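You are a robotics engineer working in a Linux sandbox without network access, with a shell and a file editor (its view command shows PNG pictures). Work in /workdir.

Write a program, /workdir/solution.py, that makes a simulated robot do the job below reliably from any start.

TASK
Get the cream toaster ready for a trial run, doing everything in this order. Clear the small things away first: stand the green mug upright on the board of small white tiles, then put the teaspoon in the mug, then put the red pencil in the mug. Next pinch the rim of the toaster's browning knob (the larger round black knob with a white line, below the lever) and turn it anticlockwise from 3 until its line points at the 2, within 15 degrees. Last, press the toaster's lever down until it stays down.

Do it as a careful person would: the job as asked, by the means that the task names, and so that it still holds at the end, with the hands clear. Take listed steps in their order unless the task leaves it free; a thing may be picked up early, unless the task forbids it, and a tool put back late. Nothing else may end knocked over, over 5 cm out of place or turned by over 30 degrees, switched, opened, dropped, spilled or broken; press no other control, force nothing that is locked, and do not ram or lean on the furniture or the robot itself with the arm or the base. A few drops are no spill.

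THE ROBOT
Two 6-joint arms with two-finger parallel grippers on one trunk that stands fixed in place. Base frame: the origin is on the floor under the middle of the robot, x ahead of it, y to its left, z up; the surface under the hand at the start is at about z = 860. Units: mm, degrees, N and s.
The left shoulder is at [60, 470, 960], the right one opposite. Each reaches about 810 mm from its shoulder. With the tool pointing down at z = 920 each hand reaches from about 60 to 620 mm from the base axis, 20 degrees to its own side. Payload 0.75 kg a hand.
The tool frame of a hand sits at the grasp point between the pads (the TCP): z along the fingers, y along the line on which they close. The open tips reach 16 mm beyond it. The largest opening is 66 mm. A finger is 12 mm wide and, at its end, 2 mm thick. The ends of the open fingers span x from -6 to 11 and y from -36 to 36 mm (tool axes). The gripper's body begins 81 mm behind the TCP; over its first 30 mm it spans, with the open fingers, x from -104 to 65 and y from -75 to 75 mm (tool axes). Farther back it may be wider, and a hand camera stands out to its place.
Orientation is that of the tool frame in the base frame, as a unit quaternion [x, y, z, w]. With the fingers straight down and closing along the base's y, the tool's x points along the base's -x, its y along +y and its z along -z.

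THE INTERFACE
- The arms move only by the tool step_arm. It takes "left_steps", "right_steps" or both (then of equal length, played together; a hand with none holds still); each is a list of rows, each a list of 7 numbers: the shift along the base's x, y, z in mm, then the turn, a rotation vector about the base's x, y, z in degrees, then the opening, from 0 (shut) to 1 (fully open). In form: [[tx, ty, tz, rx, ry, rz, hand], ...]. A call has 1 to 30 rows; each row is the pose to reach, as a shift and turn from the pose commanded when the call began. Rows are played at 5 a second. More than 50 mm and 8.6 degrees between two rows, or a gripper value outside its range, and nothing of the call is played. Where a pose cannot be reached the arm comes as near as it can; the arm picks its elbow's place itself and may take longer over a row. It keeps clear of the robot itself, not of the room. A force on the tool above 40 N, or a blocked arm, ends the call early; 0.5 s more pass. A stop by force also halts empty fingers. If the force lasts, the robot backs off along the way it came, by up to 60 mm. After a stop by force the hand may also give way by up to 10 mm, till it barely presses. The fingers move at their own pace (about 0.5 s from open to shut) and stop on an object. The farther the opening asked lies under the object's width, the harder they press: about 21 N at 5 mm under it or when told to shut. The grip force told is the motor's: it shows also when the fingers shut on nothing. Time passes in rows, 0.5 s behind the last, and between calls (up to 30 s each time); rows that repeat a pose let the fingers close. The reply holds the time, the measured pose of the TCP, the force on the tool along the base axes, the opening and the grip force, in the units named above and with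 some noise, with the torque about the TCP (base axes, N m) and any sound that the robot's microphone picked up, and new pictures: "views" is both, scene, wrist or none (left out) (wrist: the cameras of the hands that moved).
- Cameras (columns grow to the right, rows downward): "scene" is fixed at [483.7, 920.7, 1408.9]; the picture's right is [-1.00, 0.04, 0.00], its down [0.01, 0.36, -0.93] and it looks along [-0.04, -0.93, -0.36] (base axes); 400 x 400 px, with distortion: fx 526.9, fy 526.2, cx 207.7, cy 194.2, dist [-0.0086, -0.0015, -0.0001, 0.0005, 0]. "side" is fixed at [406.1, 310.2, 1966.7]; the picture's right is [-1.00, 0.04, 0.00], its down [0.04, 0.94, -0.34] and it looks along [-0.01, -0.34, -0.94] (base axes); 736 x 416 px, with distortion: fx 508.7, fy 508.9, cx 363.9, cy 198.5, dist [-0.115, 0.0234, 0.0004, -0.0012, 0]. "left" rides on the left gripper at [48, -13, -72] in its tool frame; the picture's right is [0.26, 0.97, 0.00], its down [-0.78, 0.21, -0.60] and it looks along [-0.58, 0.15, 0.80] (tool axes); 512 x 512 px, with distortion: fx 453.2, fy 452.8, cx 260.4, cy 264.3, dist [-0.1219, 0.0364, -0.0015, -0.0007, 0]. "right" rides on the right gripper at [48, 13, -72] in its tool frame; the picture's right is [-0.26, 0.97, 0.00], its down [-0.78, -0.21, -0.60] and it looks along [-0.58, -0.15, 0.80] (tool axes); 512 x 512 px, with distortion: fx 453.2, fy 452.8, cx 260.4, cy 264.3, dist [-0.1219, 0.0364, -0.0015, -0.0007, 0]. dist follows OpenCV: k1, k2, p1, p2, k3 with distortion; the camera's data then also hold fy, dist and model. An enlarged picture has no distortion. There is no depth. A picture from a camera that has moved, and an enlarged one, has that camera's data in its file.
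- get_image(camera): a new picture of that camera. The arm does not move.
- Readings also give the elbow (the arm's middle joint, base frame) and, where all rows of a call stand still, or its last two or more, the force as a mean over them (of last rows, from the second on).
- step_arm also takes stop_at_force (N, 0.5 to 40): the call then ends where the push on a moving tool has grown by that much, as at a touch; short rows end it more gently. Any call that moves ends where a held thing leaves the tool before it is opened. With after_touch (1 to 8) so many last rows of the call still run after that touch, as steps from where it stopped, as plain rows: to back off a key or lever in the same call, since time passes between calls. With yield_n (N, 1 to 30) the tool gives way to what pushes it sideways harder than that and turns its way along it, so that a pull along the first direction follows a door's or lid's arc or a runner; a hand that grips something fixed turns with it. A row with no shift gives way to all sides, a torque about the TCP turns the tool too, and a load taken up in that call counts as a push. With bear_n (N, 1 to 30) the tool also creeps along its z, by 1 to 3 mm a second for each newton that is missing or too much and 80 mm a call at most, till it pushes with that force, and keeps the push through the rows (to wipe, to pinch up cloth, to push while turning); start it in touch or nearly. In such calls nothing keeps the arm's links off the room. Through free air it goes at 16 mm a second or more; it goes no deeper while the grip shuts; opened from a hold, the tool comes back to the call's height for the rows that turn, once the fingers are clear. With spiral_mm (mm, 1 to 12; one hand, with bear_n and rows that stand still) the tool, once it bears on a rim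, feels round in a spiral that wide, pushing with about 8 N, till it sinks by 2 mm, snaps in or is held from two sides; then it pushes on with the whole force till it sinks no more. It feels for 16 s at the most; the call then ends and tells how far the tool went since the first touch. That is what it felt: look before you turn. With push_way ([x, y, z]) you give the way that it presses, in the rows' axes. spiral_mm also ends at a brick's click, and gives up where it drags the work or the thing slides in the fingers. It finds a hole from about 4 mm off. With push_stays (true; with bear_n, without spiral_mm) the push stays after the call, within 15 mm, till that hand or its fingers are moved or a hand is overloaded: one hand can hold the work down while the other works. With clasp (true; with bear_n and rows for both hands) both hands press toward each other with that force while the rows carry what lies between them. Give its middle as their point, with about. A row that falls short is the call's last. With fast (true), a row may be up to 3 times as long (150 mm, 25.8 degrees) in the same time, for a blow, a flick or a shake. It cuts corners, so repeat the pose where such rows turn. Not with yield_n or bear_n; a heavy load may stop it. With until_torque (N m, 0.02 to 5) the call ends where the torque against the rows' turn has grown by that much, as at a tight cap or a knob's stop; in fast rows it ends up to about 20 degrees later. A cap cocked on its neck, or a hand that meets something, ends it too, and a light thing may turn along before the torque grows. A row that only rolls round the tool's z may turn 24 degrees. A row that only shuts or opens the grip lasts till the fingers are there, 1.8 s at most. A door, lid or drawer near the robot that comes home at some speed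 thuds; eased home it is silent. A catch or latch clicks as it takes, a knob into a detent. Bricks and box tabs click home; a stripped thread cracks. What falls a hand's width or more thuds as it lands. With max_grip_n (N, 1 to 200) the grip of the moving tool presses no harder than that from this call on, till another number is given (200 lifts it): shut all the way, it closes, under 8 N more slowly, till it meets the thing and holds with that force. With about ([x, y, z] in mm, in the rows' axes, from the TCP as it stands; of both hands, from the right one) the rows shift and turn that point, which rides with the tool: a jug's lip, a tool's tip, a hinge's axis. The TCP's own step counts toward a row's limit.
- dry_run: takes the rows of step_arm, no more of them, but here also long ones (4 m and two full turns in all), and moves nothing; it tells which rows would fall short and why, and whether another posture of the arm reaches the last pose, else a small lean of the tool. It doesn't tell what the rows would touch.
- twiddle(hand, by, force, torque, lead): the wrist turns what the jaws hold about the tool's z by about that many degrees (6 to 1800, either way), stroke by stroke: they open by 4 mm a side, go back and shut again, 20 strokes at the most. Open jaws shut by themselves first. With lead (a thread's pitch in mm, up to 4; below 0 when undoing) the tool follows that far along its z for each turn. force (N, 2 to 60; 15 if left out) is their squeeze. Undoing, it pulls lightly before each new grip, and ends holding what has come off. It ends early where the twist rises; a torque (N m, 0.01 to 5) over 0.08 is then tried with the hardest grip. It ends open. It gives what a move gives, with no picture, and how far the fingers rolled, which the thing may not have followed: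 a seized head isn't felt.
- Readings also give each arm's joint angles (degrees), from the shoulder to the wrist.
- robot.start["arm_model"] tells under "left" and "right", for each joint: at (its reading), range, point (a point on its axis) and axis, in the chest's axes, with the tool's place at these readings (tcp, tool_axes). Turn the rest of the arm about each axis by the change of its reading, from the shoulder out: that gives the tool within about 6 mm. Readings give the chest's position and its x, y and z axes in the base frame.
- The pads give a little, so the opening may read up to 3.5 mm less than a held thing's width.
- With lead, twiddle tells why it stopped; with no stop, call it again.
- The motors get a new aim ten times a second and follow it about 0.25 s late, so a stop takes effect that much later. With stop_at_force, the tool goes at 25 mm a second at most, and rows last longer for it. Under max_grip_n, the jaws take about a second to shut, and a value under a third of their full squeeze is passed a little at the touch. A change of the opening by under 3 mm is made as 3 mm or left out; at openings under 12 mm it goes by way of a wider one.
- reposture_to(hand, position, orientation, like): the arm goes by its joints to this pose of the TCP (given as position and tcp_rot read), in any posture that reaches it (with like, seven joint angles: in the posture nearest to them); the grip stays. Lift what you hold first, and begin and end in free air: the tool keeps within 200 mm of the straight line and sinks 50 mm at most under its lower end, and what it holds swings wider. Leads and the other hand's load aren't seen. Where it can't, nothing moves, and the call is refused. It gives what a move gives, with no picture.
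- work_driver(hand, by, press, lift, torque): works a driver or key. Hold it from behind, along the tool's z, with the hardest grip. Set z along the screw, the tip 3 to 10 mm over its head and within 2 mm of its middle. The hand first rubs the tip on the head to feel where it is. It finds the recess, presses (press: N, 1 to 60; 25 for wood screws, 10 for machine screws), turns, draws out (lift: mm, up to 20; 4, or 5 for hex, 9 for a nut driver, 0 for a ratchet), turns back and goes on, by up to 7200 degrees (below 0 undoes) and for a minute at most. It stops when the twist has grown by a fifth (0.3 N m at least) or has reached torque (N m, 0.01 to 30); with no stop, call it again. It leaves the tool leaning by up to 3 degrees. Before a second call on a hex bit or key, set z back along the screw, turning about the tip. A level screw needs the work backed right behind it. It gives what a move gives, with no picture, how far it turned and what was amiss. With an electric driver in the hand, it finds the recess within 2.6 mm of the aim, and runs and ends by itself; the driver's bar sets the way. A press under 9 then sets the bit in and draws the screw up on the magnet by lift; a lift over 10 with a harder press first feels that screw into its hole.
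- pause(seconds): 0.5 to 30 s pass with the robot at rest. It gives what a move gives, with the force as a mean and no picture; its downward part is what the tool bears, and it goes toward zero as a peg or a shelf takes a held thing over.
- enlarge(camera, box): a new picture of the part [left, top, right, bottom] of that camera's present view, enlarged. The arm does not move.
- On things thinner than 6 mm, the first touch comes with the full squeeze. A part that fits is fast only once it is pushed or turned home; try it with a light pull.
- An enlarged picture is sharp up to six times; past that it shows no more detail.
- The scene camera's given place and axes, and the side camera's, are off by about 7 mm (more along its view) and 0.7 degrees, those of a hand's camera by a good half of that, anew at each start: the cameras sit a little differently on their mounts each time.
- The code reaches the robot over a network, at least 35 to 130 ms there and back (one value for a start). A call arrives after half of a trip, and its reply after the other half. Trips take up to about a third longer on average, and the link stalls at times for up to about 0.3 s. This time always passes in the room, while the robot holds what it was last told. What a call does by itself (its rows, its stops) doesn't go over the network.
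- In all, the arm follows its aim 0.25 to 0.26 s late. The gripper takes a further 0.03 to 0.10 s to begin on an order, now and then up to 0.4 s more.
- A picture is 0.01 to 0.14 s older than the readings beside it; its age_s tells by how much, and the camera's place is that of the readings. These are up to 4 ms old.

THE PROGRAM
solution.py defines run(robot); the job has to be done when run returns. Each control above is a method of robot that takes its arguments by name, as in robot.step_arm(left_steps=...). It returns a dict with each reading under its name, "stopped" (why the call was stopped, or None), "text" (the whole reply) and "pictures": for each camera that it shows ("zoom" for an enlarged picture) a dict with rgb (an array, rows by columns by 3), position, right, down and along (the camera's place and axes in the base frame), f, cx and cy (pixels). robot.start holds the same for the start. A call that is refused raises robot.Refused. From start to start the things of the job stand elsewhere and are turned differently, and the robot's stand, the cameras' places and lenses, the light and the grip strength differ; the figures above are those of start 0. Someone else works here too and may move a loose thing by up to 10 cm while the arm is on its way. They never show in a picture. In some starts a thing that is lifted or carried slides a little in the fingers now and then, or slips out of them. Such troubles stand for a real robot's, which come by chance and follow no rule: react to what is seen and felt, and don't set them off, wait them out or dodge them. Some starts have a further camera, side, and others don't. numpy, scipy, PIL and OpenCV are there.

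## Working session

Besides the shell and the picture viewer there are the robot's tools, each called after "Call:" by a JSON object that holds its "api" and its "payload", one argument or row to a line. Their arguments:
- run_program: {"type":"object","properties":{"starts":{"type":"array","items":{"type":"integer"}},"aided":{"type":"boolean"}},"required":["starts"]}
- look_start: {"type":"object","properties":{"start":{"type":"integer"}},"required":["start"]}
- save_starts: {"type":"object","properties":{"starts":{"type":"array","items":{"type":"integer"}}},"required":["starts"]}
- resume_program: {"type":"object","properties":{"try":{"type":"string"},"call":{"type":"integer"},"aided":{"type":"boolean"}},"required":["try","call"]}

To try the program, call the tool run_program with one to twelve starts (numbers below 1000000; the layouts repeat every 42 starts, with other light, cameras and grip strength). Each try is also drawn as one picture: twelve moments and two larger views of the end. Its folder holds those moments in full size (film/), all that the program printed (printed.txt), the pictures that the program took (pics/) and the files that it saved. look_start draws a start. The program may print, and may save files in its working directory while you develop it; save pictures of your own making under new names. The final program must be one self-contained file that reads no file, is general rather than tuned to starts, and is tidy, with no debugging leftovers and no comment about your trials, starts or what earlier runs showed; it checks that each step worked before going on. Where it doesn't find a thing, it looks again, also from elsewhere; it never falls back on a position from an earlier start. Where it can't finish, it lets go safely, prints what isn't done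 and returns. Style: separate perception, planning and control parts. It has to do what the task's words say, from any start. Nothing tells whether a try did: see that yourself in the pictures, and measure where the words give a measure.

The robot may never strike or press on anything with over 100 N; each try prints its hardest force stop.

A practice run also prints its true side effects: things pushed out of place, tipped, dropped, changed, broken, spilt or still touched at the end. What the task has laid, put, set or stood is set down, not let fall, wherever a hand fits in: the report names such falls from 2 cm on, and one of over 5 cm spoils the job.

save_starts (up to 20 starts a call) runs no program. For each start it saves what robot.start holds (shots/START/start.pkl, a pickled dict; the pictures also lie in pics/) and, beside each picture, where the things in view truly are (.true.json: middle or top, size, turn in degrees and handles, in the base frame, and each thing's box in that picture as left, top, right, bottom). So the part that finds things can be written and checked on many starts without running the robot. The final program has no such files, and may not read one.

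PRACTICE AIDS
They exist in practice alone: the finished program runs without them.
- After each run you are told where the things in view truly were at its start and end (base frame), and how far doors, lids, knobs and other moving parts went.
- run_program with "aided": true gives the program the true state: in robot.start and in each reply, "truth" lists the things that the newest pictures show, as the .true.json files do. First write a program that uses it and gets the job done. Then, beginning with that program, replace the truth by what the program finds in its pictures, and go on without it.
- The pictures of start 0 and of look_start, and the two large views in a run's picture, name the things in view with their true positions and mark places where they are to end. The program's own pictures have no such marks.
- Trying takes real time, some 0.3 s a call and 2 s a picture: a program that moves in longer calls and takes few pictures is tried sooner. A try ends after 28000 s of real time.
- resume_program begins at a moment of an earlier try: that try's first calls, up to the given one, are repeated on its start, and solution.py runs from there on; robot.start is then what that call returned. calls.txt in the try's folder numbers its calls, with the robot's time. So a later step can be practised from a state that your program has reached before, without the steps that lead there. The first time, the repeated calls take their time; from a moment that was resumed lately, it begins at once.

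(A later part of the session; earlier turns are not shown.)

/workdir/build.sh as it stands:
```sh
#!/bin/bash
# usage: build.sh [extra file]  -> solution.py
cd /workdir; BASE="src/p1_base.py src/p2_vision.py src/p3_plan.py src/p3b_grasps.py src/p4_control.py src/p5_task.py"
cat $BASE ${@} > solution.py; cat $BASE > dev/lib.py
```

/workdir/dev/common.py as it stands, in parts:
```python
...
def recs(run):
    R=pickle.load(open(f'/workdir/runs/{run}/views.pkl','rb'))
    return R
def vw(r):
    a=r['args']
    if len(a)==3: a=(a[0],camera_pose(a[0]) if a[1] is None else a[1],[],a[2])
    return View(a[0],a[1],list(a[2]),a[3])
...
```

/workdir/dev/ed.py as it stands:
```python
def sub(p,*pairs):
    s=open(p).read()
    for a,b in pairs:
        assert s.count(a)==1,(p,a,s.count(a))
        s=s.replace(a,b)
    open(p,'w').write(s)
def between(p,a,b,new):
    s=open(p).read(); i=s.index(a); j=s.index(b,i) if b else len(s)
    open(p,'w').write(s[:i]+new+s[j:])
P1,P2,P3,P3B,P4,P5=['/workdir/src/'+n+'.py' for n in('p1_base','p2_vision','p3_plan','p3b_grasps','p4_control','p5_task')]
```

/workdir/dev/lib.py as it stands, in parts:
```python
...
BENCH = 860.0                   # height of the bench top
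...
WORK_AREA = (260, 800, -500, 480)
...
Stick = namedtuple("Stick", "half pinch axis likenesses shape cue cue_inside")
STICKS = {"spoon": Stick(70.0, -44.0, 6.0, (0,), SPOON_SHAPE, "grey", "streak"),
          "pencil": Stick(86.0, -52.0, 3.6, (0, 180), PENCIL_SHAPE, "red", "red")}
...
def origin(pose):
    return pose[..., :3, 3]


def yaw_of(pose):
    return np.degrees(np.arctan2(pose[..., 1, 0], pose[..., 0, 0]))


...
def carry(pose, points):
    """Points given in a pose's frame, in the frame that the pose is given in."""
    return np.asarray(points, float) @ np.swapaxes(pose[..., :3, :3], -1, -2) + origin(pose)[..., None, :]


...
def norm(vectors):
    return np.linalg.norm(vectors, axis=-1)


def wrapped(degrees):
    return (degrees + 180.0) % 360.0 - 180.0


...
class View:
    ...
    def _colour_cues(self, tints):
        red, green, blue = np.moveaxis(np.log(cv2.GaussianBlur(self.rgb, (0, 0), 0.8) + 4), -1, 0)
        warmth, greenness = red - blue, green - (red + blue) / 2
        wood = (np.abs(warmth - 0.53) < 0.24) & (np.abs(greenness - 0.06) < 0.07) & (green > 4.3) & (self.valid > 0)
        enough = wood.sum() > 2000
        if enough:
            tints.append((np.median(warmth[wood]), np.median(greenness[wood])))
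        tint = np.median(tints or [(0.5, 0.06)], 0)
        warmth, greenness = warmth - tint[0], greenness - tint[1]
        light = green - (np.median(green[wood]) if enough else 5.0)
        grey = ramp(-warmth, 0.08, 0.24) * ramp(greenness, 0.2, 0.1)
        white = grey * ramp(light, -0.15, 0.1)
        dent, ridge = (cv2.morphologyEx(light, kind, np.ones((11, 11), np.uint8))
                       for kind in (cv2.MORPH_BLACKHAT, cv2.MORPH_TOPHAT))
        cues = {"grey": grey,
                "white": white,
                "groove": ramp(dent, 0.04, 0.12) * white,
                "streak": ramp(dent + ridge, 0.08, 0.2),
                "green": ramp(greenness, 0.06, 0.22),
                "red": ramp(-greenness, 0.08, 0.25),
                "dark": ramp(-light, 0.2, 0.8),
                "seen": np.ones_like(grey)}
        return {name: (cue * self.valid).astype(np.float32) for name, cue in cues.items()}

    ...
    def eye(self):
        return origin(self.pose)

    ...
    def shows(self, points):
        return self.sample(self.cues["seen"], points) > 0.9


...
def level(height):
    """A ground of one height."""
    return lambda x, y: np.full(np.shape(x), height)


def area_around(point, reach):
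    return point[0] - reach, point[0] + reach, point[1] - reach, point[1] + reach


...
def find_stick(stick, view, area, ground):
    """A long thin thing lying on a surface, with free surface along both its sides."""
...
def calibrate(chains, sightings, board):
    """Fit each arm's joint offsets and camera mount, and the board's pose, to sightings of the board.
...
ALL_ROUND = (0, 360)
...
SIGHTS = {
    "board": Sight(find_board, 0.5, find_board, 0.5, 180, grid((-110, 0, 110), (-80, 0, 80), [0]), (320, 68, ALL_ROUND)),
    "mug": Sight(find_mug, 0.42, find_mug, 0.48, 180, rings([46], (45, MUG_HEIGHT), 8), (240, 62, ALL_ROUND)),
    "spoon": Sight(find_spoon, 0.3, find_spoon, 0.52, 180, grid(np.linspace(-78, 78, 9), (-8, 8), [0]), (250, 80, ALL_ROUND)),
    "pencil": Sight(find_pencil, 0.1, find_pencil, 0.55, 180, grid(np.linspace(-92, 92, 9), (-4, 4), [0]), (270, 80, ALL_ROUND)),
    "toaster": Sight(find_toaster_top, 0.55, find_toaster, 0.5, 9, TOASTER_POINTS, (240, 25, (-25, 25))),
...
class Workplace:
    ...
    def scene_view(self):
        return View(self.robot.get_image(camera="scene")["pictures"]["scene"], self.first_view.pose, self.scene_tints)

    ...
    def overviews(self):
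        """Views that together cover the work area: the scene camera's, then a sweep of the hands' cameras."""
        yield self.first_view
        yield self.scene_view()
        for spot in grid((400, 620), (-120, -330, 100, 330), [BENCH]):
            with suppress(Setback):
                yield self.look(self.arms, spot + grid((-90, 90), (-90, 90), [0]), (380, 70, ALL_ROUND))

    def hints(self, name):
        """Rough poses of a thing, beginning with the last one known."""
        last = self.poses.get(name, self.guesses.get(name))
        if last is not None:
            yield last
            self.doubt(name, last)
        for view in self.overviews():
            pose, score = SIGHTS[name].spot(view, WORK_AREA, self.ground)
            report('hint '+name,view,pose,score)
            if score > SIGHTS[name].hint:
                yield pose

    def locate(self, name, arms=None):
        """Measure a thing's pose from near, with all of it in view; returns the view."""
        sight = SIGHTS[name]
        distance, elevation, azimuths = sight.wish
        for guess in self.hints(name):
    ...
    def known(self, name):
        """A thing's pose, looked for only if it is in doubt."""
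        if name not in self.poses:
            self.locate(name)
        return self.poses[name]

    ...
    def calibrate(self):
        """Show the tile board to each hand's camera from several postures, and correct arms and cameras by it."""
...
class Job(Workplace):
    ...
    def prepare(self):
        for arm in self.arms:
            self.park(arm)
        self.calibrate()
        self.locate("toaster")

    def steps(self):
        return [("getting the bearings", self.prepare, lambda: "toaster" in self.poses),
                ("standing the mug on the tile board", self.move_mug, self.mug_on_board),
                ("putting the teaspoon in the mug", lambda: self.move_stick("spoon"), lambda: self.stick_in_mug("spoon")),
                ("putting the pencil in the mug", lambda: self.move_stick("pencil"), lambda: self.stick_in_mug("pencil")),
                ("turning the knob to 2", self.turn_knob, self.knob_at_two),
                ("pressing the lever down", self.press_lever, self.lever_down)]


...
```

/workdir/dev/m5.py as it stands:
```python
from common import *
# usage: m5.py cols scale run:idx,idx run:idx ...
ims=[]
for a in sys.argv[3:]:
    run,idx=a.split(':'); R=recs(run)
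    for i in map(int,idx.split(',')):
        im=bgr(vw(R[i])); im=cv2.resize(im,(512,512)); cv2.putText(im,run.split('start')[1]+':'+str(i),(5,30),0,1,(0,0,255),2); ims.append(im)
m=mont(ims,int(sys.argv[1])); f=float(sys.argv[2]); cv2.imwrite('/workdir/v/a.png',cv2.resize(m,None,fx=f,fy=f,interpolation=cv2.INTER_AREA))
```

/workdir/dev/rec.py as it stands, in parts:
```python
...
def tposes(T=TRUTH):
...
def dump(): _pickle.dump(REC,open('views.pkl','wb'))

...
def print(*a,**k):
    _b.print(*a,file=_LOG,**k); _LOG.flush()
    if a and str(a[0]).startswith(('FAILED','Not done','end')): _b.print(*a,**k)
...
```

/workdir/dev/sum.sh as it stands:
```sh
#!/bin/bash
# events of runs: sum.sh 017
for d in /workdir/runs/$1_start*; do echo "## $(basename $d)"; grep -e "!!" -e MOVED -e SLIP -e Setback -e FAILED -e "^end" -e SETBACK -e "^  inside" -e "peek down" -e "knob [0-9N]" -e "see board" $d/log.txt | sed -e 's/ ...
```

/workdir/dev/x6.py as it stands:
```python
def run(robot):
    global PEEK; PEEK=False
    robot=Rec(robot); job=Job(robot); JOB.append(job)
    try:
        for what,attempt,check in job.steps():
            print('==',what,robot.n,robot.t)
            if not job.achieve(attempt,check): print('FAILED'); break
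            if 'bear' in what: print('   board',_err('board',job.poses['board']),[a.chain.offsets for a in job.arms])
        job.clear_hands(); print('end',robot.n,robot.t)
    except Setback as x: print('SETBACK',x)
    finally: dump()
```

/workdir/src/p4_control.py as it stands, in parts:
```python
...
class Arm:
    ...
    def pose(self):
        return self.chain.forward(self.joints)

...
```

```bash
cd /workdir; dev/sum.sh 025 | sed 's/MOVED spoon[^;]*tilt [0-9]*;//g' | cut -c1-700; head -30 runs/025_start66/log.txt | cut -c1-140
```

```text
## 025_start43
 inside spoon 0.98 True; MOVED pencil [382, -160, 864] [371, -219, 864] calls 94 95 tilt 0;Setback: the fingers did not get hold of the pencil.; inside pencil 1 True; knob 100; knob 50;end 215 420.2;
## 025_start45
 inside spoon 0.84 True; inside pencil 0.14 True; inside pencil 1 True; knob 100; knob 52;end 194 421.7;
## 025_start46
 inside spoon 0.74 True; inside pencil 1 True; knob 102; knob 52;end 221 484.5;
## 025_start52
Setback: the spoon was not found.;Setback: the spoon was not found.;Setback: the spoon was not found.; inside spoon 1 True; MOVED pencil [417, -76, 864] [389, -129, 864] calls 187 188 tilt 4; MOVED pencil [389, -129, 864] [376, -156, 864] calls 188 189 tilt 0;Setback: the pencil is no longer where it was.; inside pencil 1 True; knob 102; knob 48;end 310 690;
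## 025_start53
 !! call 82 row 6 (left hand): SLIP; SLIP spoon [400.6, 20, 945.9] [('mug', [439, 315, 930], 0), ('teaspoon', [406, 33, 867], 5), ('pencil', [414, -155, 864], 0)];Setback: the left arm reports: stopped in row 6 (left hand): SLIP; inside spoon 0.76 True; inside pencil 1 True; knob 104; knob 50;end 222 447.7;
## 025_start56
 inside spoon 1 True; inside pencil 1 True; knob 104; knob 74; knob 70; knob 52;end 237 504.9;
## 025_start58
 inside spoon 1 True; inside pencil 0.98 True; knob 100; knob 52; !! call 211 row 2 (right hand): FORCE;end 224 479.4;
## 025_start59
 inside spoon 1 True; MOVED pencil [411, -95, 864] [405, -99, 864] calls 126 127 tilt 4; inside pencil 1 True; knob 102; knob 50;end 191 398.3;
## 025_start61
 inside spoon 0.96 True; inside pencil 0.42 True; inside pencil 1 True; knob 100; knob 50;end 167 342.8;
## 025_start66
Setback: the toaster was not found.;Setback: the toaster was not found.;Setback: the toaster was not found.;Setback: the toaster was not found.;Setback: the toaster was not found.;FAILED;end 256 719.7;
== getting the bearings 0 0
   see hint board v0s 0.87 d1200 el30 [ 11.1 -19.1   0.    0.3]
  misfits [1.1 1.5 1.3 0.6 0.7 2.6 1.3 1.3 2.1 2. ]
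   see hint toaster v0s 0.47 d1170 el31 [-130.7  344.6   22.   -50.4]
   see hint toaster v11s 0.44 d1510 el25 [10.  -0.5  0.  -3.3]
   see hint toaster v12r 0.22 d416 el60 [-213.6 -216.     0.    51.8]
   see hint toaster v13r 0.33 d408 el60 [-207.6 -271.3    0.    -9.7]
   see hint toaster v14r 0.18 d359 el81 [-185.2   94.9    0.     5.5]
   see hint toaster v15l 0.17 d413 el60 [-221.4  347.3    0.    51.8]
   see hint toaster v16r 0.45 d359 el73 [ -8.1 -17.9   0.    0. ]
   see hint toaster v17r 0.17 d371 el71 [ -57.9 -273.2    0.   -20.3]
   see hint toaster v18r 0.41 d342 el77 [-9.  -3.7  0.   0. ]
   see hint toaster v19l 0.08 d377 el67 [-30.  276.9   0.   32.4]
Setback: the toaster was not found.
  misfits [0.8 0.8 1.7 0.6 1.  1.  2.3 1.7 1.2 2.8]
   see hint toaster v0s 0.47 d1170 el31 [-130.2  344.1   22.   -50.4]
   see hint toaster v30s 0.48 d1517 el25 [ 8.8 -9.9  0.  -0.8]
   see hint toaster v31r 0.17 d377 el75 [-175.2  -63.5    0.   -46. ]
   see hint toaster v32r 0.36 d380 el64 [-215.4 -259.5    0.   -15.7]
   see hint toaster v33r 0.16 d362 el80 [-216.7   70.4    0.    26. ]
   see hint toaster v34l 0.18 d413 el61 [-238.6  363.6    0.    48.8]
   see hint toaster v35r 0.46 d358 el72 [-10.  -18.2   0.    0. ]
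   see hint toaster v36r 0.16 d377 el71 [ -59.4 -277.9    0.   -20. ]
   see hint toaster v37r 0.43 d343 el76 [-11.8  -3.2   0.    0. ]
   see hint toaster v38l 0.08 d416 el60 [ 21.6 302.8   0.   46.8]
Setback: the toaster was not found.
  misfits [0.6 0.8 0.6 1.2 0.7 1.8 1.2 1.2 1.8 0.6]
   see hint toaster v0s 0.47 d1170 el31 [-129.4  344.6   22.   -50.4]
   see hint toaster v50s 0.48 d1516 el25 [ 8.9 -8.9  0.  -0.2]
   see hint toaster v51r 0.18 d375 el77 [-107.7  -27.5    0.    -2. ]
```

```bash
cd /workdir/dev; cat m6.py; grep -e "spoon" ../runs/025_start52/log.txt | head -30 | sed 's/  */ /g' | cut -c1-80 | tr '\n' ';'; python m5.py 3 0.8 025_start66:0,11,16,18 025_start52:0,18
```

```text
from common import *
# usage: m6.py cols scale run:idx,idx ... shows picture + cues (R=red,G=green,B=grey)
ims=[]
for a in sys.argv[3:]:
    run,idx=a.split(':'); R=recs(run)
    for i in map(int,idx.split(',')):
        v=vw(R[i]); im=cv2.resize(bgr(v),(512,512)); cv2.putText(im,run.split('start')[1]+':'+str(i),(5,30),0,1,(0,0,255),2); ims.append(im)
        c=np.stack([v.cues['grey'],v.cues['green'],v.cues['red']],-1)*255; c[v.valid==0]=60; ims.append(cv2.resize(c.astype('u1'),(512,512)))
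m=mont(ims,int(sys.argv[1])); f=float(sys.argv[2]); cv2.imwrite('/workdir/v/a.png',cv2.resize(m,None,fx=f,fy=f,interpolation=cv2.INTER_AREA))
== putting the teaspoon in the mug 59 136.2; see hint spoon v0s 0.18 d1618 el29 [ 75.1 -65.2 0. 168.8]; see hint spoon v15s 0.18 d1617 el29 [ 74.5 -64.6 0. 168.8]; see hint spoon v16l 0.52 d366 el79 [-0.1 -0.7 0. 1.2]; see spoon v17l 0.38 d274 el63 [ 41.1 125.3 0. -133.1]; see spoon v18l 0.57 d287 el70 [-50.9 133.3 0. 130.9]; see spoon v19l 0.47 d258 el81 [-54.1 147.3 0. -53.2]; see hint spoon v20r 0.26 d544 el44 [ 329.2 -283.5 0. -138. ]; see hint spoon v21l 0.60 d397 el67 [ 1.6 -2. 0. 1. ]; see spoon v22l 0.30 d261 el62 [ 41. 129. 22. 31.2]; see hint spoon v23l 0.16 d550 el42 [ 224. -29.6 0. -108.2]; see hint spoon v24r 0.06 d351 el77 [ 211.3 -322.4 0. 116.3]; see hint spoon v25r 0.25 d514 el44 [ 460.8 -216.5 0. -128.9]; see hint spoon v26l 0.03 d373 el71 [186. -6.1 0. 92.1]; see hint spoon v27l 0.32 d363 el76 [186.8 302.5 0. 138.9]; see spoon v28l 0.26 d316 el48 [ 68. 219.3 22. -167.2];Setback: the spoon was not found.; see hint spoon v0s 0.18 d1618 el29 [ 75.1 -65.2 0. 168.8]; see hint spoon v29s 0.18 d1616 el29 [ 75.7 -63.1 0. 171.1]; see hint spoon v30l 0.55 d360 el79 [-0.3 -0.6 0. 1. ]; see spoon v31l 0.19 d266 el72 [-85.7 70.8 0. 75.4]; see hint spoon v32r 0.28 d678 el34 [ 475.8 -199.3 0. -88.6]; see hint spoon v33l 0.60 d393 el67 [ 0.9 -1.4 0. 0.9]; see spoon v34l 0.52 d255 el80 [ 2.9 -2.3 0. 1.2]; see spoon v35l 0.31 d314 el56 [-144. 23.7 0. -63.4]; see hint spoon v36l 0.16 d546 el42 [ 220.2 -28.8 0. -106.5]; see hint spoon v37r 0.05 d349 el78 [ 210.5 -321.2 0. 115.6]; see hint spoon v38r 0.26 d515 el44 [ 462.7 -211.7 0. -130.8]; see hint spoon v39l 0.01 d396 el62 [235.3 -57.6 0. 120.2]; see hint spoon v40l 0.31 d342 el75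 [183.8 300. 22. 139.7];
```

View /workdir/v/a.png

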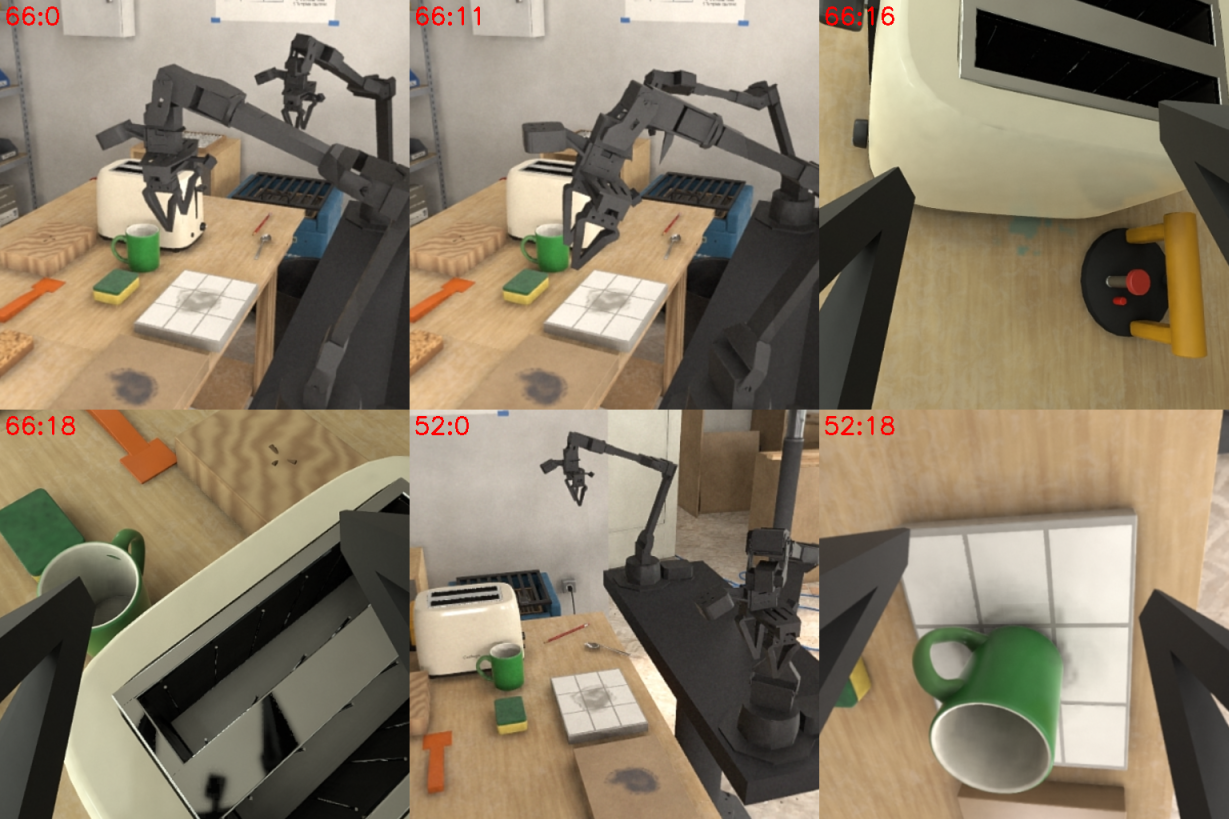

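```bash
cd /workdir/dev; python m6.py 4 0.6 025_start52:16,17,31,34
```

```text
(no output)
```

View /workdir/v/a.png

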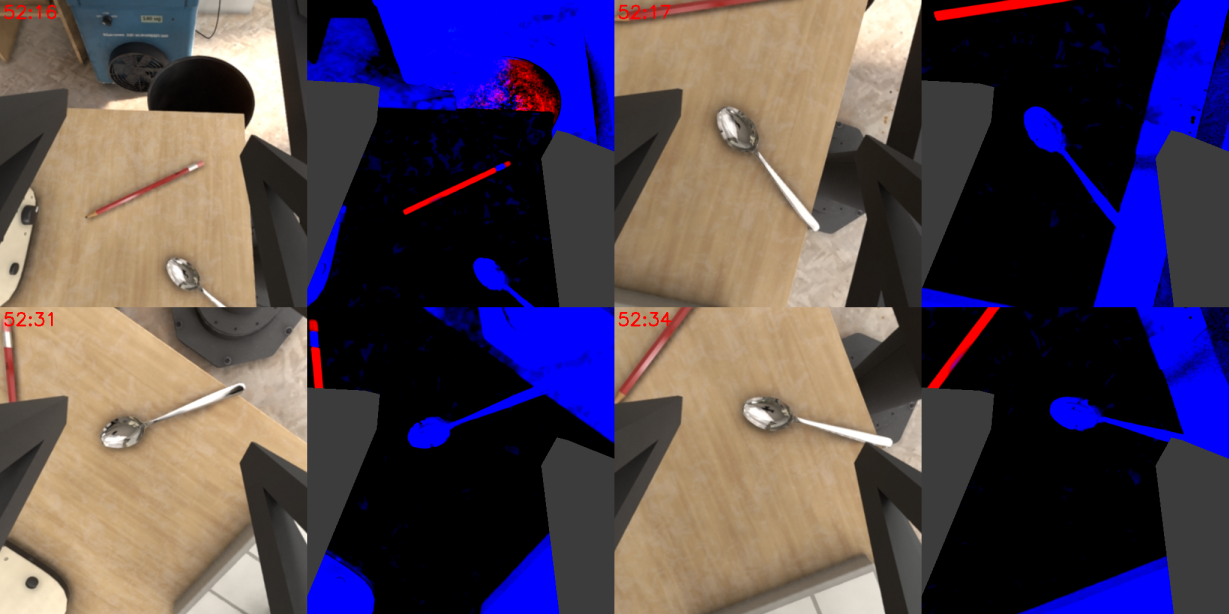

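```bash
cd /workdir/dev; cat > e7.py <<'E'
from ed import *
sub(P2,('''        cues = {"grey": grey,
''','''        spoon_wide = int(36 * self.focal[0] * max(-self.pose[2, 2], 0.3) / (self.eye[2] - BENCH)) | 1
        cues = {"grey": grey,
                "slim": cv2.morphologyEx(grey, cv2.MORPH_TOPHAT, np.ones((spoon_wide, spoon_wide), np.uint8)),
'''))
sub(P1,('SPOON_SHAPE, "grey"','SPOON_SHAPE, "slim"'))
E
python e7.py; cd ..; ./build.sh dev/rec.py dev/x6.py; cd dev; cat > t29.py <<'E'
from common import *
import os
S=STICKS['spoon']; G=S._replace(cue='grey'); res=[]
runs=[os.path.basename(d) for d in sorted(glob.glob('/workdir/runs/02[135]_*')+glob.glob('/workdir/runs/019_*'))][int(sys.argv[1])::2]
for n in runs:
    R=recs(n); near=0; neg=0
    for i,r in enumerate(R):
        T=r['truth']
        if 'teaspoon' not in T: continue
        P=tposes(T); low=T['teaspoon']['centre'][2]<872
        scene='side' not in r
        if scene and i>0: continue
        if not scene and not('locate' in r['by'] and 'move_stick' in r['by'] or 'hints' in r['by']): continue
        v=vw(r); vis=low and v.shows(carry(P['spoon'],SIGHTS['spoon'].points)).mean()>0.8
        if not scene:
            if vis: near+=1
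            else: neg+=1
            if (near if vis else neg)>(8 if n.endswith('52') else 2): continue
        area=WORK_AREA if scene or not vis else area_around(origin(P['spoon'])+(5,3,0),140)
        o=[]
        for K in(G,S):
            p,s=find_stick(K,v,area,level(BENCH))
            ok=p is not None and low and norm(origin(p)-origin(P['spoon']))<(50 if scene else 14) and abs(wrapped(yaw_of(p)-yaw_of(P['spoon'])))<20
            o+=[s,ok]
        res.append((n,i,'scene' if scene else 'near' if vis else 'neg',*o))
pickle.dump(res,open(f'r{sys.argv[1]}.pkl','wb'))
E
cat > t30.py <<'E'
import pickle,numpy as np
R=pickle.load(open('r0.pkl','rb'))+pickle.load(open('r1.pkl','rb'))
for kind in('scene','near','neg'):
    for j,t in((3,'old'),(5,'new')):
        X=[r for r in R if r[2]==kind]
        print(kind,t,'hit',np.sort([r[j] for r in X if r[j+1]])[:14].round(2),sum(r[j+1] for r in X),'miss',[(r[0][4:].replace('start',''),r[1],round(float(r[j]),2)) for r in sorted(X,key=lambda r:-r[j]) if not r[j+1]][:7])
E
(timeout 570 python t29.py 0 & timeout 570 python t29.py 1; wait); python t30.py
```

```text
scene old hit [0.21 0.29 0.3  0.32 0.35 0.4  0.41 0.45 0.45 0.48 0.48 0.55 0.55 0.55] 18 miss [('13', 0, 0.34), ('32', 0, 0.3), ('32', 0, 0.3), ('39', 0, 0.28), ('39', 0, 0.28), ('56', 0, 0.25), ('46', 0, 0.24)]
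scene new hit [0.27 0.3  0.32 0.35 0.4  0.41 0.45 0.45 0.48 0.48 0.55 0.55 0.55 0.58] 18 miss [('46', 0, 0.45), ('56', 0, 0.37), ('9', 0, 0.34), ('32', 0, 0.34), ('32', 0, 0.34), ('39', 0, 0.28), ('39', 0, 0.28)]
near old hit [0.54 0.55 0.6  0.6  0.62 0.67 0.7  0.72 0.75 0.76 0.78 0.78 0.8  0.81] 53 miss [('52', 17, 0.38), ('52', 22, 0.29), ('52', 35, 0.23), ('52', 31, 0.21)]
near new hit [0.67 0.69 0.72 0.75 0.76 0.78 0.78 0.78 0.78 0.78 0.79 0.79 0.8  0.8 ] 57 miss []
neg old hit [0.37 0.45 0.52 0.59 0.75 0.78] 6 miss [('52', 18, 0.58), ('52', 19, 0.47), ('9', 19, 0.46), ('46', 25, 0.46), ('8', 26, 0.43), ('43', 19, 0.4), ('12', 26, 0.36)]
neg new hit [0.37 0.45 0.52 0.59 0.75 0.78] 6 miss [('52', 19, 0.49), ('46', 25, 0.46), ('9', 19, 0.46), ('52', 18, 0.45), ('12', 26, 0.36), ('32', 33, 0.3), ('22', 29, 0.3)]
```

```bash
cd /workdir/dev; cat > e8.py <<'E'
from ed import *
sub(P5,('find_spoon, 0.3, find_spoon, 0.52','find_spoon, 0.3, find_spoon, 0.56'),
('''        """Views that together cover the work area: the scene camera's, then a sweep of the hands' cameras."""''',
'''        """Views that cover the work area: the scene camera's, and a sweep of the hands' cameras in between."""'''),
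('''(380, 70, ALL_ROUND))
''','''(380, 70, ALL_ROUND))
                yield self.scene_view()
'''),
('''        """Rough poses of a thing, beginning with the last one known."""''',
'''        """Rough poses of a thing: the last one known, clear sightings as they come, and then the best faint ones."""'''),
('''        for view in self.overviews():
''','''        faint = []
        for view in self.overviews():
'''),
('''            if score > SIGHTS[name].hint:
                yield pose
''','''            if score > SIGHTS[name].hint:
                yield pose
            elif pose is not None and all(norm(origin(pose) - origin(other)) > 25 for _, other in faint):
                faint.append((score, pose))
        for _, pose in sorted(faint, key=lambda sighting: -sighting[0])[:4]:
            yield pose
'''),
('''        self.calibrate()
        self.locate("toaster")
''','''        self.calibrate()
'''),
('''[("getting the bearings", self.prepare, lambda: "toaster" in self.poses),
''','''[("getting the bearings", self.prepare, lambda: "board" in self.poses),
                ("finding the toaster", lambda: self.locate("toaster"), lambda: "toaster" in self.poses),
'''))
sub(P5,('''            elif pose is not None and all(norm(origin(pose) - origin(other)) > 25 for _, other in faint):
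                faint.append((score, pose))
        for _, pose in sorted(faint, key=lambda sighting: -sighting[0])[:4]:
            yield pose
''','''            elif pose is not None:
                faint.append((score, pose))
        for _ in range(4):
            if faint:
                _, best = max(faint, key=lambda sighting: sighting[0])
                faint = [(score, pose) for score, pose in faint if norm(origin(pose) - origin(best)) > 30]
                yield best
'''))
E
python e8.py; cd ..; ./build.sh dev/rec.py dev/x6.py; for d in runs/02[35]_*; do python - $d <<'E'
import sys,re,numpy as np
L=[l for l in open(sys.argv[1]+'/log.txt') if l.startswith('   push')]
if L:
    F=[np.linalg.norm(eval(l[l.rindex('['):])) for l in L]; v=[list(map(float,l.split()[1:4])) for l in L]
    print(sys.argv[1][14:],'n%d F%.0f/%.0f over%.0f'%(len(L),max(F[:-3]),max(F),max(x[2] for x in v)),end=' | ')
E
done; grep -B3 -A5 '!!' runs/025_start58/log.txt | cut -c1-130; grep -h -A8 "putting the teasp" runs/025_start46/log.txt | cut -c1-100;  grep -c "see hint" runs/025*/log.txt | tr '\n' ' '
```

```text
13 n16 F16/20 over26 | 20 n19 F31/31 over39 | 22 n15 F17/18 over25 | 26 n18 F29/29 over32 | 8 n16 F17/25 over24 | 9 n16 F15/17 over26 | 43 n17 F20/26 over30 | 45 n14 F25/25 over17 | 46 n16 F23/23 over24 | 52 n19 F22/23 over38 | 53 n17 F20/25 over28 | 56 n17 F17/24 over30 | 58 n20 F28/28 over42 | 59 n18 F28/28 over35 | 61 n15 F12/14 over21 |    push 44.2 2.8 34.9 [  0.3  -0.1 -47.    0.1  -0.3  -0.2] [3.8, 3.7, 20.1]
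   push 47.0 2.8 37.3 [ -0.5   1.1 -49.8   0.4  -0.4   0.1] [2.5, 5.0, 20.3]
   push 49.8 4.9 36.5 [  0.1  -0.1 -54.7   0.2  -0.4   0.2] [3.2, 5.3, 21.4]
   !! call 211 step_arm stopped in row 2 (right hand): the force on the tool passed its limit at 40 []
   push 54.7 19.4 14.6 [ -0.8  -0.6 -74.1  -0.6   1.   -0.1] [9.1, 12.8, 4.6]
   push 74.1 0.8 36.8 [ -0.3  -0.  -74.9   0.1  -0.6   0.2] [1.2, 0.7, 17.5]
   push 74.9 -0.0 41.7 [ -0.    0.2 -74.9   0.8  -0.1  -0.2] [-1.4, 0.6, 21.7]
   see toaster v33r 0.95 d266 el41 [6.1 0.1 0.  1.8]
  lever 75.46396072720731
== putting the teaspoon in the mug 60 156.4
   see hint spoon v0s 0.23 d1481 el20 [  50.8 -144.9    0.    76.7]
   see hint spoon v15s 0.23 d1479 el20 [  49.4 -142.4    0.    77.5]
   see hint spoon v16l 0.59 d359 el78 [-2.   0.6  0.   0.3]
   see spoon v17l 0.94 d251 el81 [-1.1  1.1  0.   0.3]
  plan shift the spoon right 40 tilt 10 lean 0 [  58.   29.   85.   -6.   58. -146.]
  plan shift the spoon right 40 tilt 10 lean 0 [  58.   29.   85.   -6.   58. -146.]
    feel 3.0 0.3 -0.3
    feel 7.0 0.1 -0.2
runs/025_start43/log.txt:5 runs/025_start45/log.txt:7 runs/025_start46/log.txt:9 runs/025_start52/log.txt:38 runs/025_start53/log.txt:5 runs/025_start56/log.txt:11 runs/025_start58/log.txt:7 runs/025_start59/log.txt:5 runs/025_start61/log.txt:7 runs/025_start66/log.txt:51 
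```

Call:
{"api": "run_program", "payload": {
  "starts": [66,67,70,71,72,73,75,76,78,79],
  "aided": true
}}

```text
start 66: the program ran to its end; ended at 465 s after 209 calls; force stops 0; side effects: none; picture: runs/026_start66/film.png
truly, at the start (base frame, mm): mug middle [573.0, 125.0, 907.0], turned 31.0 degrees; tile sample board middle [353.0, 250.0, 871.0], turned -90.0 degrees; teaspoon middle [323.0, -87.0, 867.0], turned -87.0 degrees; pencil middle [367.0, -238.0, 864.0], turned 90.0 degrees; toaster browning dial middle [484.0, -80.0, 898.0], turned to 100.0 degrees (shut 0.0, open 250.0); toaster lever middle [594.0, -50.0, 986.0], slid to -0.0 (shut 0.0, open 76.0); marked panel middle [353.0, 540.0, 875.0], turned -90.0 degrees; sanding block middle [620.0, 540.0, 875.0], turned -90.0 degrees; toaster middle [625.0, -50.0, 955.0], turned -90.0 degrees; grout sponge middle [553.0, 250.0, 876.0]
truly, at the end (base frame, mm): mug middle [366.0, 236.0, 930.0], turned -41.0 degrees; tile sample board middle [353.0, 250.0, 871.0], turned -90.0 degrees; teaspoon middle [373.0, 261.0, 956.0], turned -149.0 degrees; pencil middle [338.0, 233.0, 961.0], turned 67.0 degrees; toaster lever middle [594.0, -51.0, 911.0], slid to 75.4 (shut 0.0, open 76.0); marked panel middle [353.0, 540.0, 875.0], turned -90.0 degrees; MDF panel middle [353.0, 830.0, 875.0], turned -90.0 degrees
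truly, parts that move: toaster browning dial turns from 0 (shut) to 250 (open) degrees: 100 at the start, 47.4 to 100.1 on the way, 50.3 at the end; toaster lever slides from 0 (shut) to 76 (open) mm: -0 at the start, -0 to 76 on the way, 75.4 at the end; toaster cancel button slides from 0 (shut) to 2 (open) mm: -0 at the start, -0 to -0 on the way, -0 at the end; vacuum lifter plunger slides from 0 (shut) to 20 (open) mm: -0 at the start, -0 to -0 on the way, -0 at the end; vacuum release button slides from 0 (shut) to 4 (open) mm: -0 at the start, -0 to -0 on the way, -0 at the end
end 209 464.7

start 67: the program ran to its end; ended at 374 s after 161 calls; force stops 0; side effects: none; picture: runs/026_start67/film.png
truly, at the start (base frame, mm): mug middle [618.0, 101.0, 907.0], turned -110.0 degrees; tile sample board middle [366.0, 166.0, 871.0], turned -90.0 degrees; teaspoon middle [391.0, -103.0, 867.0], turned 134.0 degrees; pencil middle [370.0, -197.0, 864.0], turned -10.0 degrees; toaster browning dial middle [552.0, -95.0, 898.0], turned to 100.0 degrees (shut 0.0, open 250.0); toaster lever middle [661.0, -65.0, 986.0], slid to -0.0 (shut 0.0, open 76.0); toaster cancel button middle [555.0, -35.0, 898.0], slid to -0.0 (shut 0.0, open 2.0)
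truly, at the end (base frame, mm): mug middle [350.0, 170.0, 930.0], turned 172.0 degrees; tile sample board middle [366.0, 166.0, 871.0], turned -90.0 degrees; teaspoon middle [368.0, 193.0, 955.0], turned -99.0 degrees; pencil middle [346.0, 145.0, 975.0], turned 72.0 degrees; toaster browning dial middle [552.0, -94.0, 898.0], turned to 50.2 degrees (shut 0.0, open 250.0); toaster lever middle [661.0, -64.0, 911.0], slid to 75.4 (shut 0.0, open 76.0); marked panel middle [420.0, 525.0, 875.0], turned -90.0 degrees; MDF panel middle [420.0, 815.0, 875.0], turned -90.0 degrees
truly, parts that move: toaster browning dial turns from 0 (shut) to 250 (open) degrees: 100 at the start, 47.5 to 100 on the way, 50.2 at the end; toaster lever slides from 0 (shut) to 76 (open) mm: -0 at the start, -0 to 76 on the way, 75.4 at the end; toaster cancel button slides from 0 (shut) to 2 (open) mm: -0 at the start, -0 to -0 on the way, -0 at the end; vacuum lifter plunger slides from 0 (shut) to 20 (open) mm: -0 at the start, -0 to -0 on the way, -0 at the end; vacuum release button slides from 0 (shut) to 4 (open) mm: -0 at the start, -0 to -0 on the way, -0 at the end
end 161 374.1

start 70: the program ran to its end; ended at 494 s after 220 calls; force stops 0; side effects: none; picture: runs/026_start70/film.png
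truly, at the start (base frame, mm): mug middle [580.0, 121.0, 907.0], turned 82.0 degrees; tile sample board middle [388.0, 250.0, 871.0], turned -90.0 degrees; teaspoon middle [373.0, 27.0, 867.0], turned 110.0 degrees; pencil middle [356.0, -124.0, 864.0], turned 37.0 degrees; toaster browning dial middle [520.0, -80.0, 898.0], turned to 100.0 degrees (shut 0.0, open 250.0); toaster lever middle [629.0, -50.0, 986.0], slid to -0.0 (shut 0.0, open 76.0)
truly, at the end (base frame, mm): mug middle [401.0, 247.0, 930.0], turned 17.0 degrees; tile sample board middle [388.0, 250.0, 871.0], turned -90.0 degrees; teaspoon middle [370.0, 225.0, 953.0], turned 71.0 degrees; pencil middle [391.0, 244.0, 975.0], turned -141.0 degrees; toaster browning dial middle [519.0, -81.0, 898.0], turned to 50.3 degrees (shut 0.0, open 250.0); toaster lever middle [629.0, -50.0, 911.0], slid to 75.4 (shut 0.0, open 76.0); marked panel middle [388.0, 540.0, 875.0], turned -90.0 degrees; MDF panel middle [388.0, 830.0, 875.0], turned -90.0 degrees
truly, parts that move: toaster browning dial turns from 0 (shut) to 250 (open) degrees: 100 at the start, 46.8 to 100 on the way, 50.3 at the end; toaster lever slides from 0 (shut) to 76 (open) mm: -0 at the start, -0 to 76 on the way, 75.4 at the end; toaster cancel button slides from 0 (shut) to 2 (open) mm: -0 at the start, -0 to -0 on the way, -0 at the end; vacuum lifter plunger slides from 0 (shut) to 20 (open) mm: -0 at the start, -0 to -0 on the way, -0 at the end
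end 220 493.8

start 71: the program ran to its end; ended at 525 s after 251 calls; force stops 0; side effects: none; picture: runs/026_start71/film.png
truly, at the start (base frame, mm): mug middle [650.0, 203.0, 907.0], turned -162.0 degrees; tile sample board middle [379.0, 347.0, 871.0], turned -5.0 degrees; teaspoon middle [389.0, 102.0, 867.0], turned 168.0 degrees; pencil middle [429.0, -86.0, 864.0], turned -129.0 degrees; toaster browning dial middle [552.0, -8.0, 898.0], turned to 100.0 degrees (shut 0.0, open 250.0); toaster lever middle [661.0, 22.0, 986.0], slid to -0.0 (shut 0.0, open 76.0)
truly, at the end (base frame, mm): mug middle [365.0, 362.0, 930.0], turned 133.0 degrees; tile sample board middle [379.0, 347.0, 871.0], turned -5.0 degrees; teaspoon middle [383.0, 327.0, 954.0], turned 95.0 degrees; pencil middle [385.0, 333.0, 960.0], turned 112.0 degrees; toaster browning dial middle [551.0, -9.0, 898.0], turned to 50.1 degrees (shut 0.0, open 250.0); toaster lever middle [661.0, 21.0, 911.0], slid to 75.4 (shut 0.0, open 76.0); marked panel middle [420.0, 612.0, 875.0], turned -90.0 degrees
truly, parts that move: toaster browning dial turns from 0 (shut) to 250 (open) degrees: 100 at the start, 50.1 to 100.2 on the way, 50.1 at the end; toaster lever slides from 0 (shut) to 76 (open) mm: -0 at the start, -0 to 76 on the way, 75.4 at the end; toaster cancel button slides from 0 (shut) to 2 (open) mm: -0 at the start, -0 to -0 on the way, -0 at the end; vacuum lifter plunger slides from 0 (shut) to 20 (open) mm: -0 at the start, -0 to -0 on the way, -0 at the end; vacuum release button slides from 0 (shut) to 4 (open) mm: -0 at the start, -0 to -0 on the way, -0 at the end
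end 251 524.6

start 72: the program ran to its end; ended at 417 s after 186 calls; force stops 0; side effects: none; picture: runs/026_start72/film.png
truly, at the start (base frame, mm): mug middle [630.0, 84.0, 907.0], turned -93.0 degrees; tile sample board middle [357.0, 218.0, 871.0], turned -92.0 degrees; teaspoon middle [456.0, -29.0, 867.0], turned 121.0 degrees; pencil middle [336.0, -118.0, 864.0], turned 114.0 degrees; toaster browning dial middle [551.0, -125.0, 898.0], turned to 100.0 degrees (shut 0.0, open 250.0); toaster lever middle [661.0, -95.0, 986.0], slid to -0.0 (shut 0.0, open 76.0); marked panel middle [420.0, 495.0, 875.0], turned -90.0 degrees; toaster cancel button middle [555.0, -65.0, 898.0], slid to -0.0 (shut 0.0, open 2.0)
truly, at the end (base frame, mm): mug middle [375.0, 208.0, 930.0], turned -40.0 degrees; tile sample board middle [357.0, 218.0, 871.0], turned -92.0 degrees; teaspoon middle [355.0, 197.0, 955.0], turned 82.0 degrees; pencil middle [369.0, 221.0, 976.0], turned 6.0 degrees; toaster browning dial middle [551.0, -126.0, 898.0], turned to 49.9 degrees (shut 0.0, open 250.0); toaster lever middle [661.0, -96.0, 911.0], slid to 75.4 (shut 0.0, open 76.0); marked panel middle [420.0, 495.0, 875.0], turned -90.0 degrees; MDF panel middle [420.0, 785.0, 875.0], turned -90.0 degrees
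truly, parts that move: toaster browning dial turns from 0 (shut) to 250 (open) degrees: 100 at the start, 48.5 to 100 on the way, 49.9 at the end; toaster lever slides from 0 (shut) to 76 (open) mm: -0 at the start, -0 to 76 on the way, 75.4 at the end; toaster cancel button slides from 0 (shut) to 2 (open) mm: -0 at the start, -0 to -0 on the way, -0 at the end; vacuum lifter plunger slides from 0 (shut) to 20 (open) mm: -0 at the start, -0 to -0 on the way, -0 at the end; vacuum release button slides from 0 (shut) to 4 (open) mm: -0 at the start, -0 to -0 on the way, -0 at the end
end 186 417.1

start 73: the program ran to its end; ended at 871 s after 364 calls; force stops 0; side effects: none; picture: runs/026_start73/film.png
truly, at the start (base frame, mm): mug middle [600.0, 39.0, 907.0], turned 27.0 degrees; tile sample board middle [402.0, 181.0, 871.0], turned 93.0 degrees; teaspoon middle [363.0, -54.0, 867.0], turned -168.0 degrees; pencil middle [370.0, -306.0, 864.0], turned -168.0 degrees; toaster browning dial middle [552.0, -167.0, 898.0], turned to 100.0 degrees (shut 0.0, open 250.0); toaster lever middle [661.0, -137.0, 986.0], slid to -0.0 (shut 0.0, open 76.0); marked panel middle [420.0, 453.0, 875.0], turned -90.0 degrees; toaster cancel button middle [555.0, -107.0, 898.0], slid to -0.0 (shut 0.0, open 2.0); MDF panel middle [420.0, 743.0, 875.0], turned -90.0 degrees
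truly, at the end (base frame, mm): mug middle [421.0, 211.0, 930.0], turned -32.0 degrees; tile sample board middle [402.0, 181.0, 871.0], turned 93.0 degrees; teaspoon middle [463.0, 132.0, 889.0], turned 140.0 degrees; pencil middle [370.0, -306.0, 864.0], turned -168.0 degrees; toaster browning dial middle [552.0, -167.0, 898.0], turned to 100.0 degrees (shut 0.0, open 250.0); toaster lever middle [661.0, -137.0, 986.0], slid to -0.0 (shut 0.0, open 76.0); MDF panel middle [420.0, 743.0, 875.0], turned -90.0 degrees; marked panel middle [420.0, 453.0, 875.0], turned -90.0 degrees
truly, parts that move: toaster browning dial turns from 0 (shut) to 250 (open) degrees: 100 at the start, 100 to 100 on the way, 100 at the end; toaster lever slides from 0 (shut) to 76 (open) mm: -0 at the start, -0 to -0 on the way, -0 at the end; toaster cancel button slides from 0 (shut) to 2 (open) mm: -0 at the start, -0 to -0 on the way, -0 at the end; vacuum lifter plunger slides from 0 (shut) to 20 (open) mm: -0 at the start, -0 to -0 on the way, -0 at the end; vacuum release button slides from 0 (shut) to 4 (open) mm: -0 at the start, -0 to -0 on the way, -0 at the end
FAILED
end 364 870.6

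start 75: the program ran to its end; ended at 353 s after 159 calls; force stops 0; side effects: none; picture: runs/026_start75/film.png
truly, at the start (base frame, mm): mug middle [556.0, 131.0, 907.0], turned 90.0 degrees; tile sample board middle [356.0, 250.0, 871.0], turned -90.0 degrees; teaspoon middle [332.0, 83.0, 867.0], turned 170.0 degrees; pencil middle [414.0, -240.0, 864.0], turned -96.0 degrees; toaster browning dial middle [487.0, -80.0, 898.0], turned to 100.0 degrees (shut 0.0, open 250.0); toaster lever middle [597.0, -50.0, 986.0], slid to -0.0 (shut 0.0, open 76.0); marked panel middle [356.0, 540.0, 875.0], turned -90.0 degrees; toaster cancel button middle [491.0, -20.0, 898.0], slid to -0.0 (shut 0.0, open 2.0); toaster middle [628.0, -50.0, 955.0], turned -90.0 degrees; sanding block middle [620.0, 540.0, 875.0], turned -90.0 degrees; grout sponge middle [556.0, 250.0, 876.0]
truly, at the end (base frame, mm): mug middle [372.0, 259.0, 930.0], turned 29.0 degrees; tile sample board middle [356.0, 250.0, 871.0], turned -90.0 degrees; teaspoon middle [375.0, 261.0, 955.0], turned -154.0 degrees; pencil middle [352.0, 231.0, 961.0], turned -87.0 degrees; toaster browning dial middle [487.0, -81.0, 898.0], turned to 50.3 degrees (shut 0.0, open 250.0); toaster lever middle [597.0, -51.0, 911.0], slid to 75.4 (shut 0.0, open 76.0); marked panel middle [356.0, 540.0, 875.0], turned -90.0 degrees; MDF panel middle [356.0, 830.0, 875.0], turned -90.0 degrees
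truly, parts that move: toaster browning dial turns from 0 (shut) to 250 (open) degrees: 100 at the start, 50.3 to 100.4 on the way, 50.3 at the end; toaster lever slides from 0 (shut) to 76 (open) mm: -0 at the start, -0 to 76 on the way, 75.4 at the end; toaster cancel button slides from 0 (shut) to 2 (open) mm: -0 at the start, -0 to -0 on the way, -0 at the end; vacuum lifter plunger slides from 0 (shut) to 20 (open) mm: -0 at the start, -0 to -0 on the way, -0 at the end; vacuum release button slides from 0 (shut) to 4 (open) mm: -0 at the start, -0 to -0 on the way, -0 at the end
end 159 353.1

start 76: the program ran to its end; ended at 391 s after 192 calls; force stops 0; side effects: none; picture: runs/026_start76/film.png
truly, at the start (base frame, mm): mug middle [661.0, 116.0, 907.0], turned -91.0 degrees; tile sample board middle [420.0, 252.0, 871.0], turned -90.0 degrees; teaspoon middle [330.0, 12.0, 867.0], turned 52.0 degrees; pencil middle [428.0, -211.0, 864.0], turned -148.0 degrees; toaster browning dial middle [551.0, -78.0, 898.0], turned to 100.0 degrees (shut 0.0, open 250.0); toaster lever middle [661.0, -48.0, 986.0], slid to -0.0 (shut 0.0, open 76.0); marked panel middle [420.0, 542.0, 875.0], turned -90.0 degrees; MDF panel middle [420.0, 832.0, 875.0], turned -90.0 degrees; toaster cancel button middle [555.0, -18.0, 898.0], slid to -0.0 (shut 0.0, open 2.0)
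truly, at the end (base frame, mm): mug middle [450.0, 253.0, 930.0], turned -38.0 degrees; tile sample board middle [420.0, 252.0, 871.0], turned -90.0 degrees; teaspoon middle [443.0, 242.0, 954.0], turned 109.0 degrees; pencil middle [422.0, 252.0, 960.0], turned 36.0 degrees; toaster browning dial middle [551.0, -78.0, 898.0], turned to 49.8 degrees (shut 0.0, open 250.0); toaster lever middle [661.0, -48.0, 911.0], slid to 75.4 (shut 0.0, open 76.0); marked panel middle [420.0, 542.0, 875.0], turned -90.0 degrees; MDF panel middle [420.0, 832.0, 875.0], turned -90.0 degrees
truly, parts that move: toaster browning dial turns from 0 (shut) to 250 (open) degrees: 100 at the start, 48.8 to 100 on the way, 49.8 at the end; toaster lever slides from 0 (shut) to 76 (open) mm: -0 at the start, -0 to 75.9 on the way, 75.4 at the end; toaster cancel button slides from 0 (shut) to 2 (open) mm: -0 at the start, -0 to -0 on the way, -0 at the end; vacuum lifter plunger slides from 0 (shut) to 20 (open) mm: -0 at the start, -0 to -0 on the way, -0 at the end; vacuum release button slides from 0 (shut) to 4 (open) mm: -0 at the start, -0 to -0 on the way, -0 at the end
end 192 391.1

start 78: the program ran to its end; ended at 453 s after 201 calls; force stops 0; side effects: none; picture: runs/026_start78/film.png
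truly, at the start (base frame, mm): mug middle [668.0, 225.0, 907.0], turned -159.0 degrees; tile sample board middle [420.0, 366.0, 871.0], turned -90.0 degrees; teaspoon middle [330.0, 114.0, 867.0], turned -29.0 degrees; pencil middle [420.0, -161.0, 864.0], turned -149.0 degrees; toaster browning dial middle [552.0, 36.0, 898.0], turned to 100.0 degrees (shut 0.0, open 250.0); toaster lever middle [661.0, 66.0, 986.0], slid to -0.0 (shut 0.0, open 76.0); toaster cancel button middle [555.0, 96.0, 898.0], slid to -0.0 (shut 0.0, open 2.0)
truly, at the end (base frame, mm): mug middle [409.0, 377.0, 930.0], turned 126.0 degrees; tile sample board middle [420.0, 366.0, 871.0], turned -90.0 degrees; teaspoon middle [435.0, 377.0, 953.0], turned -142.0 degrees; pencil middle [437.0, 356.0, 960.0], turned 161.0 degrees; toaster browning dial middle [551.0, 39.0, 898.0], turned to 50.1 degrees (shut 0.0, open 250.0); toaster lever middle [661.0, 67.0, 911.0], slid to 75.4 (shut 0.0, open 76.0); marked panel middle [420.0, 656.0, 875.0], turned -90.0 degrees
truly, parts that move: toaster browning dial turns from 0 (shut) to 250 (open) degrees: 100 at the start, 47.8 to 100 on the way, 50.1 at the end; toaster lever slides from 0 (shut) to 76 (open) mm: -0 at the start, -0 to 76 on the way, 75.4 at the end; toaster cancel button slides from 0 (shut) to 2 (open) mm: -0 at the start, -0 to -0 on the way, -0 at the end; vacuum lifter plunger slides from 0 (shut) to 20 (open) mm: -0 at the start, -0 to -0 on the way, -0 at the end; vacuum release button slides from 0 (shut) to 4 (open) mm: -0 at the start, -0 to -0 on the way, -0 at the end
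end 201 452.6

start 79: the program ran to its end; ended at 456 s after 214 calls; force stops 0; side effects: none; picture: runs/026_start79/film.png
truly, at the start (base frame, mm): mug middle [683.0, 210.0, 907.0], turned -89.0 degrees; tile sample board middle [369.0, 370.0, 871.0], turned 1.0 degrees; teaspoon middle [456.0, 35.0, 867.0], turned -159.0 degrees; pencil middle [350.0, -119.0, 864.0], turned -160.0 degrees; toaster browning dial middle [552.0, 10.0, 898.0], turned to 100.0 degrees (shut 0.0, open 250.0); toaster lever middle [661.0, 40.0, 986.0], slid to -0.0 (shut 0.0, open 76.0); toaster cancel button middle [555.0, 70.0, 898.0], slid to -0.0 (shut 0.0, open 2.0)
truly, at the end (base frame, mm): mug middle [389.0, 360.0, 930.0], turned -25.0 degrees; tile sample board middle [369.0, 370.0, 871.0], turned 1.0 degrees; teaspoon middle [378.0, 380.0, 946.0], turned -86.0 degrees; pencil middle [376.0, 350.0, 960.0], turned 108.0 degrees; toaster browning dial middle [551.0, 12.0, 898.0], turned to 50.4 degrees (shut 0.0, open 250.0); toaster lever middle [661.0, 41.0, 911.0], slid to 75.4 (shut 0.0, open 76.0); marked panel middle [420.0, 630.0, 875.0], turned -90.0 degrees
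truly, parts that move: toaster browning dial turns from 0 (shut) to 250 (open) degrees: 100 at the start, 45.6 to 100 on the way, 50.4 at the end; toaster lever slides from 0 (shut) to 76 (open) mm: -0 at the start, -0 to 76 on the way, 75.4 at the end; toaster cancel button slides from 0 (shut) to 2 (open) mm: -0 at the start, -0 to -0 on the way, -0 at the end; vacuum lifter plunger slides from 0 (shut) to 20 (open) mm: -0 at the start, -0 to -0 on the way, -0 at the end
end 214 456.0
```

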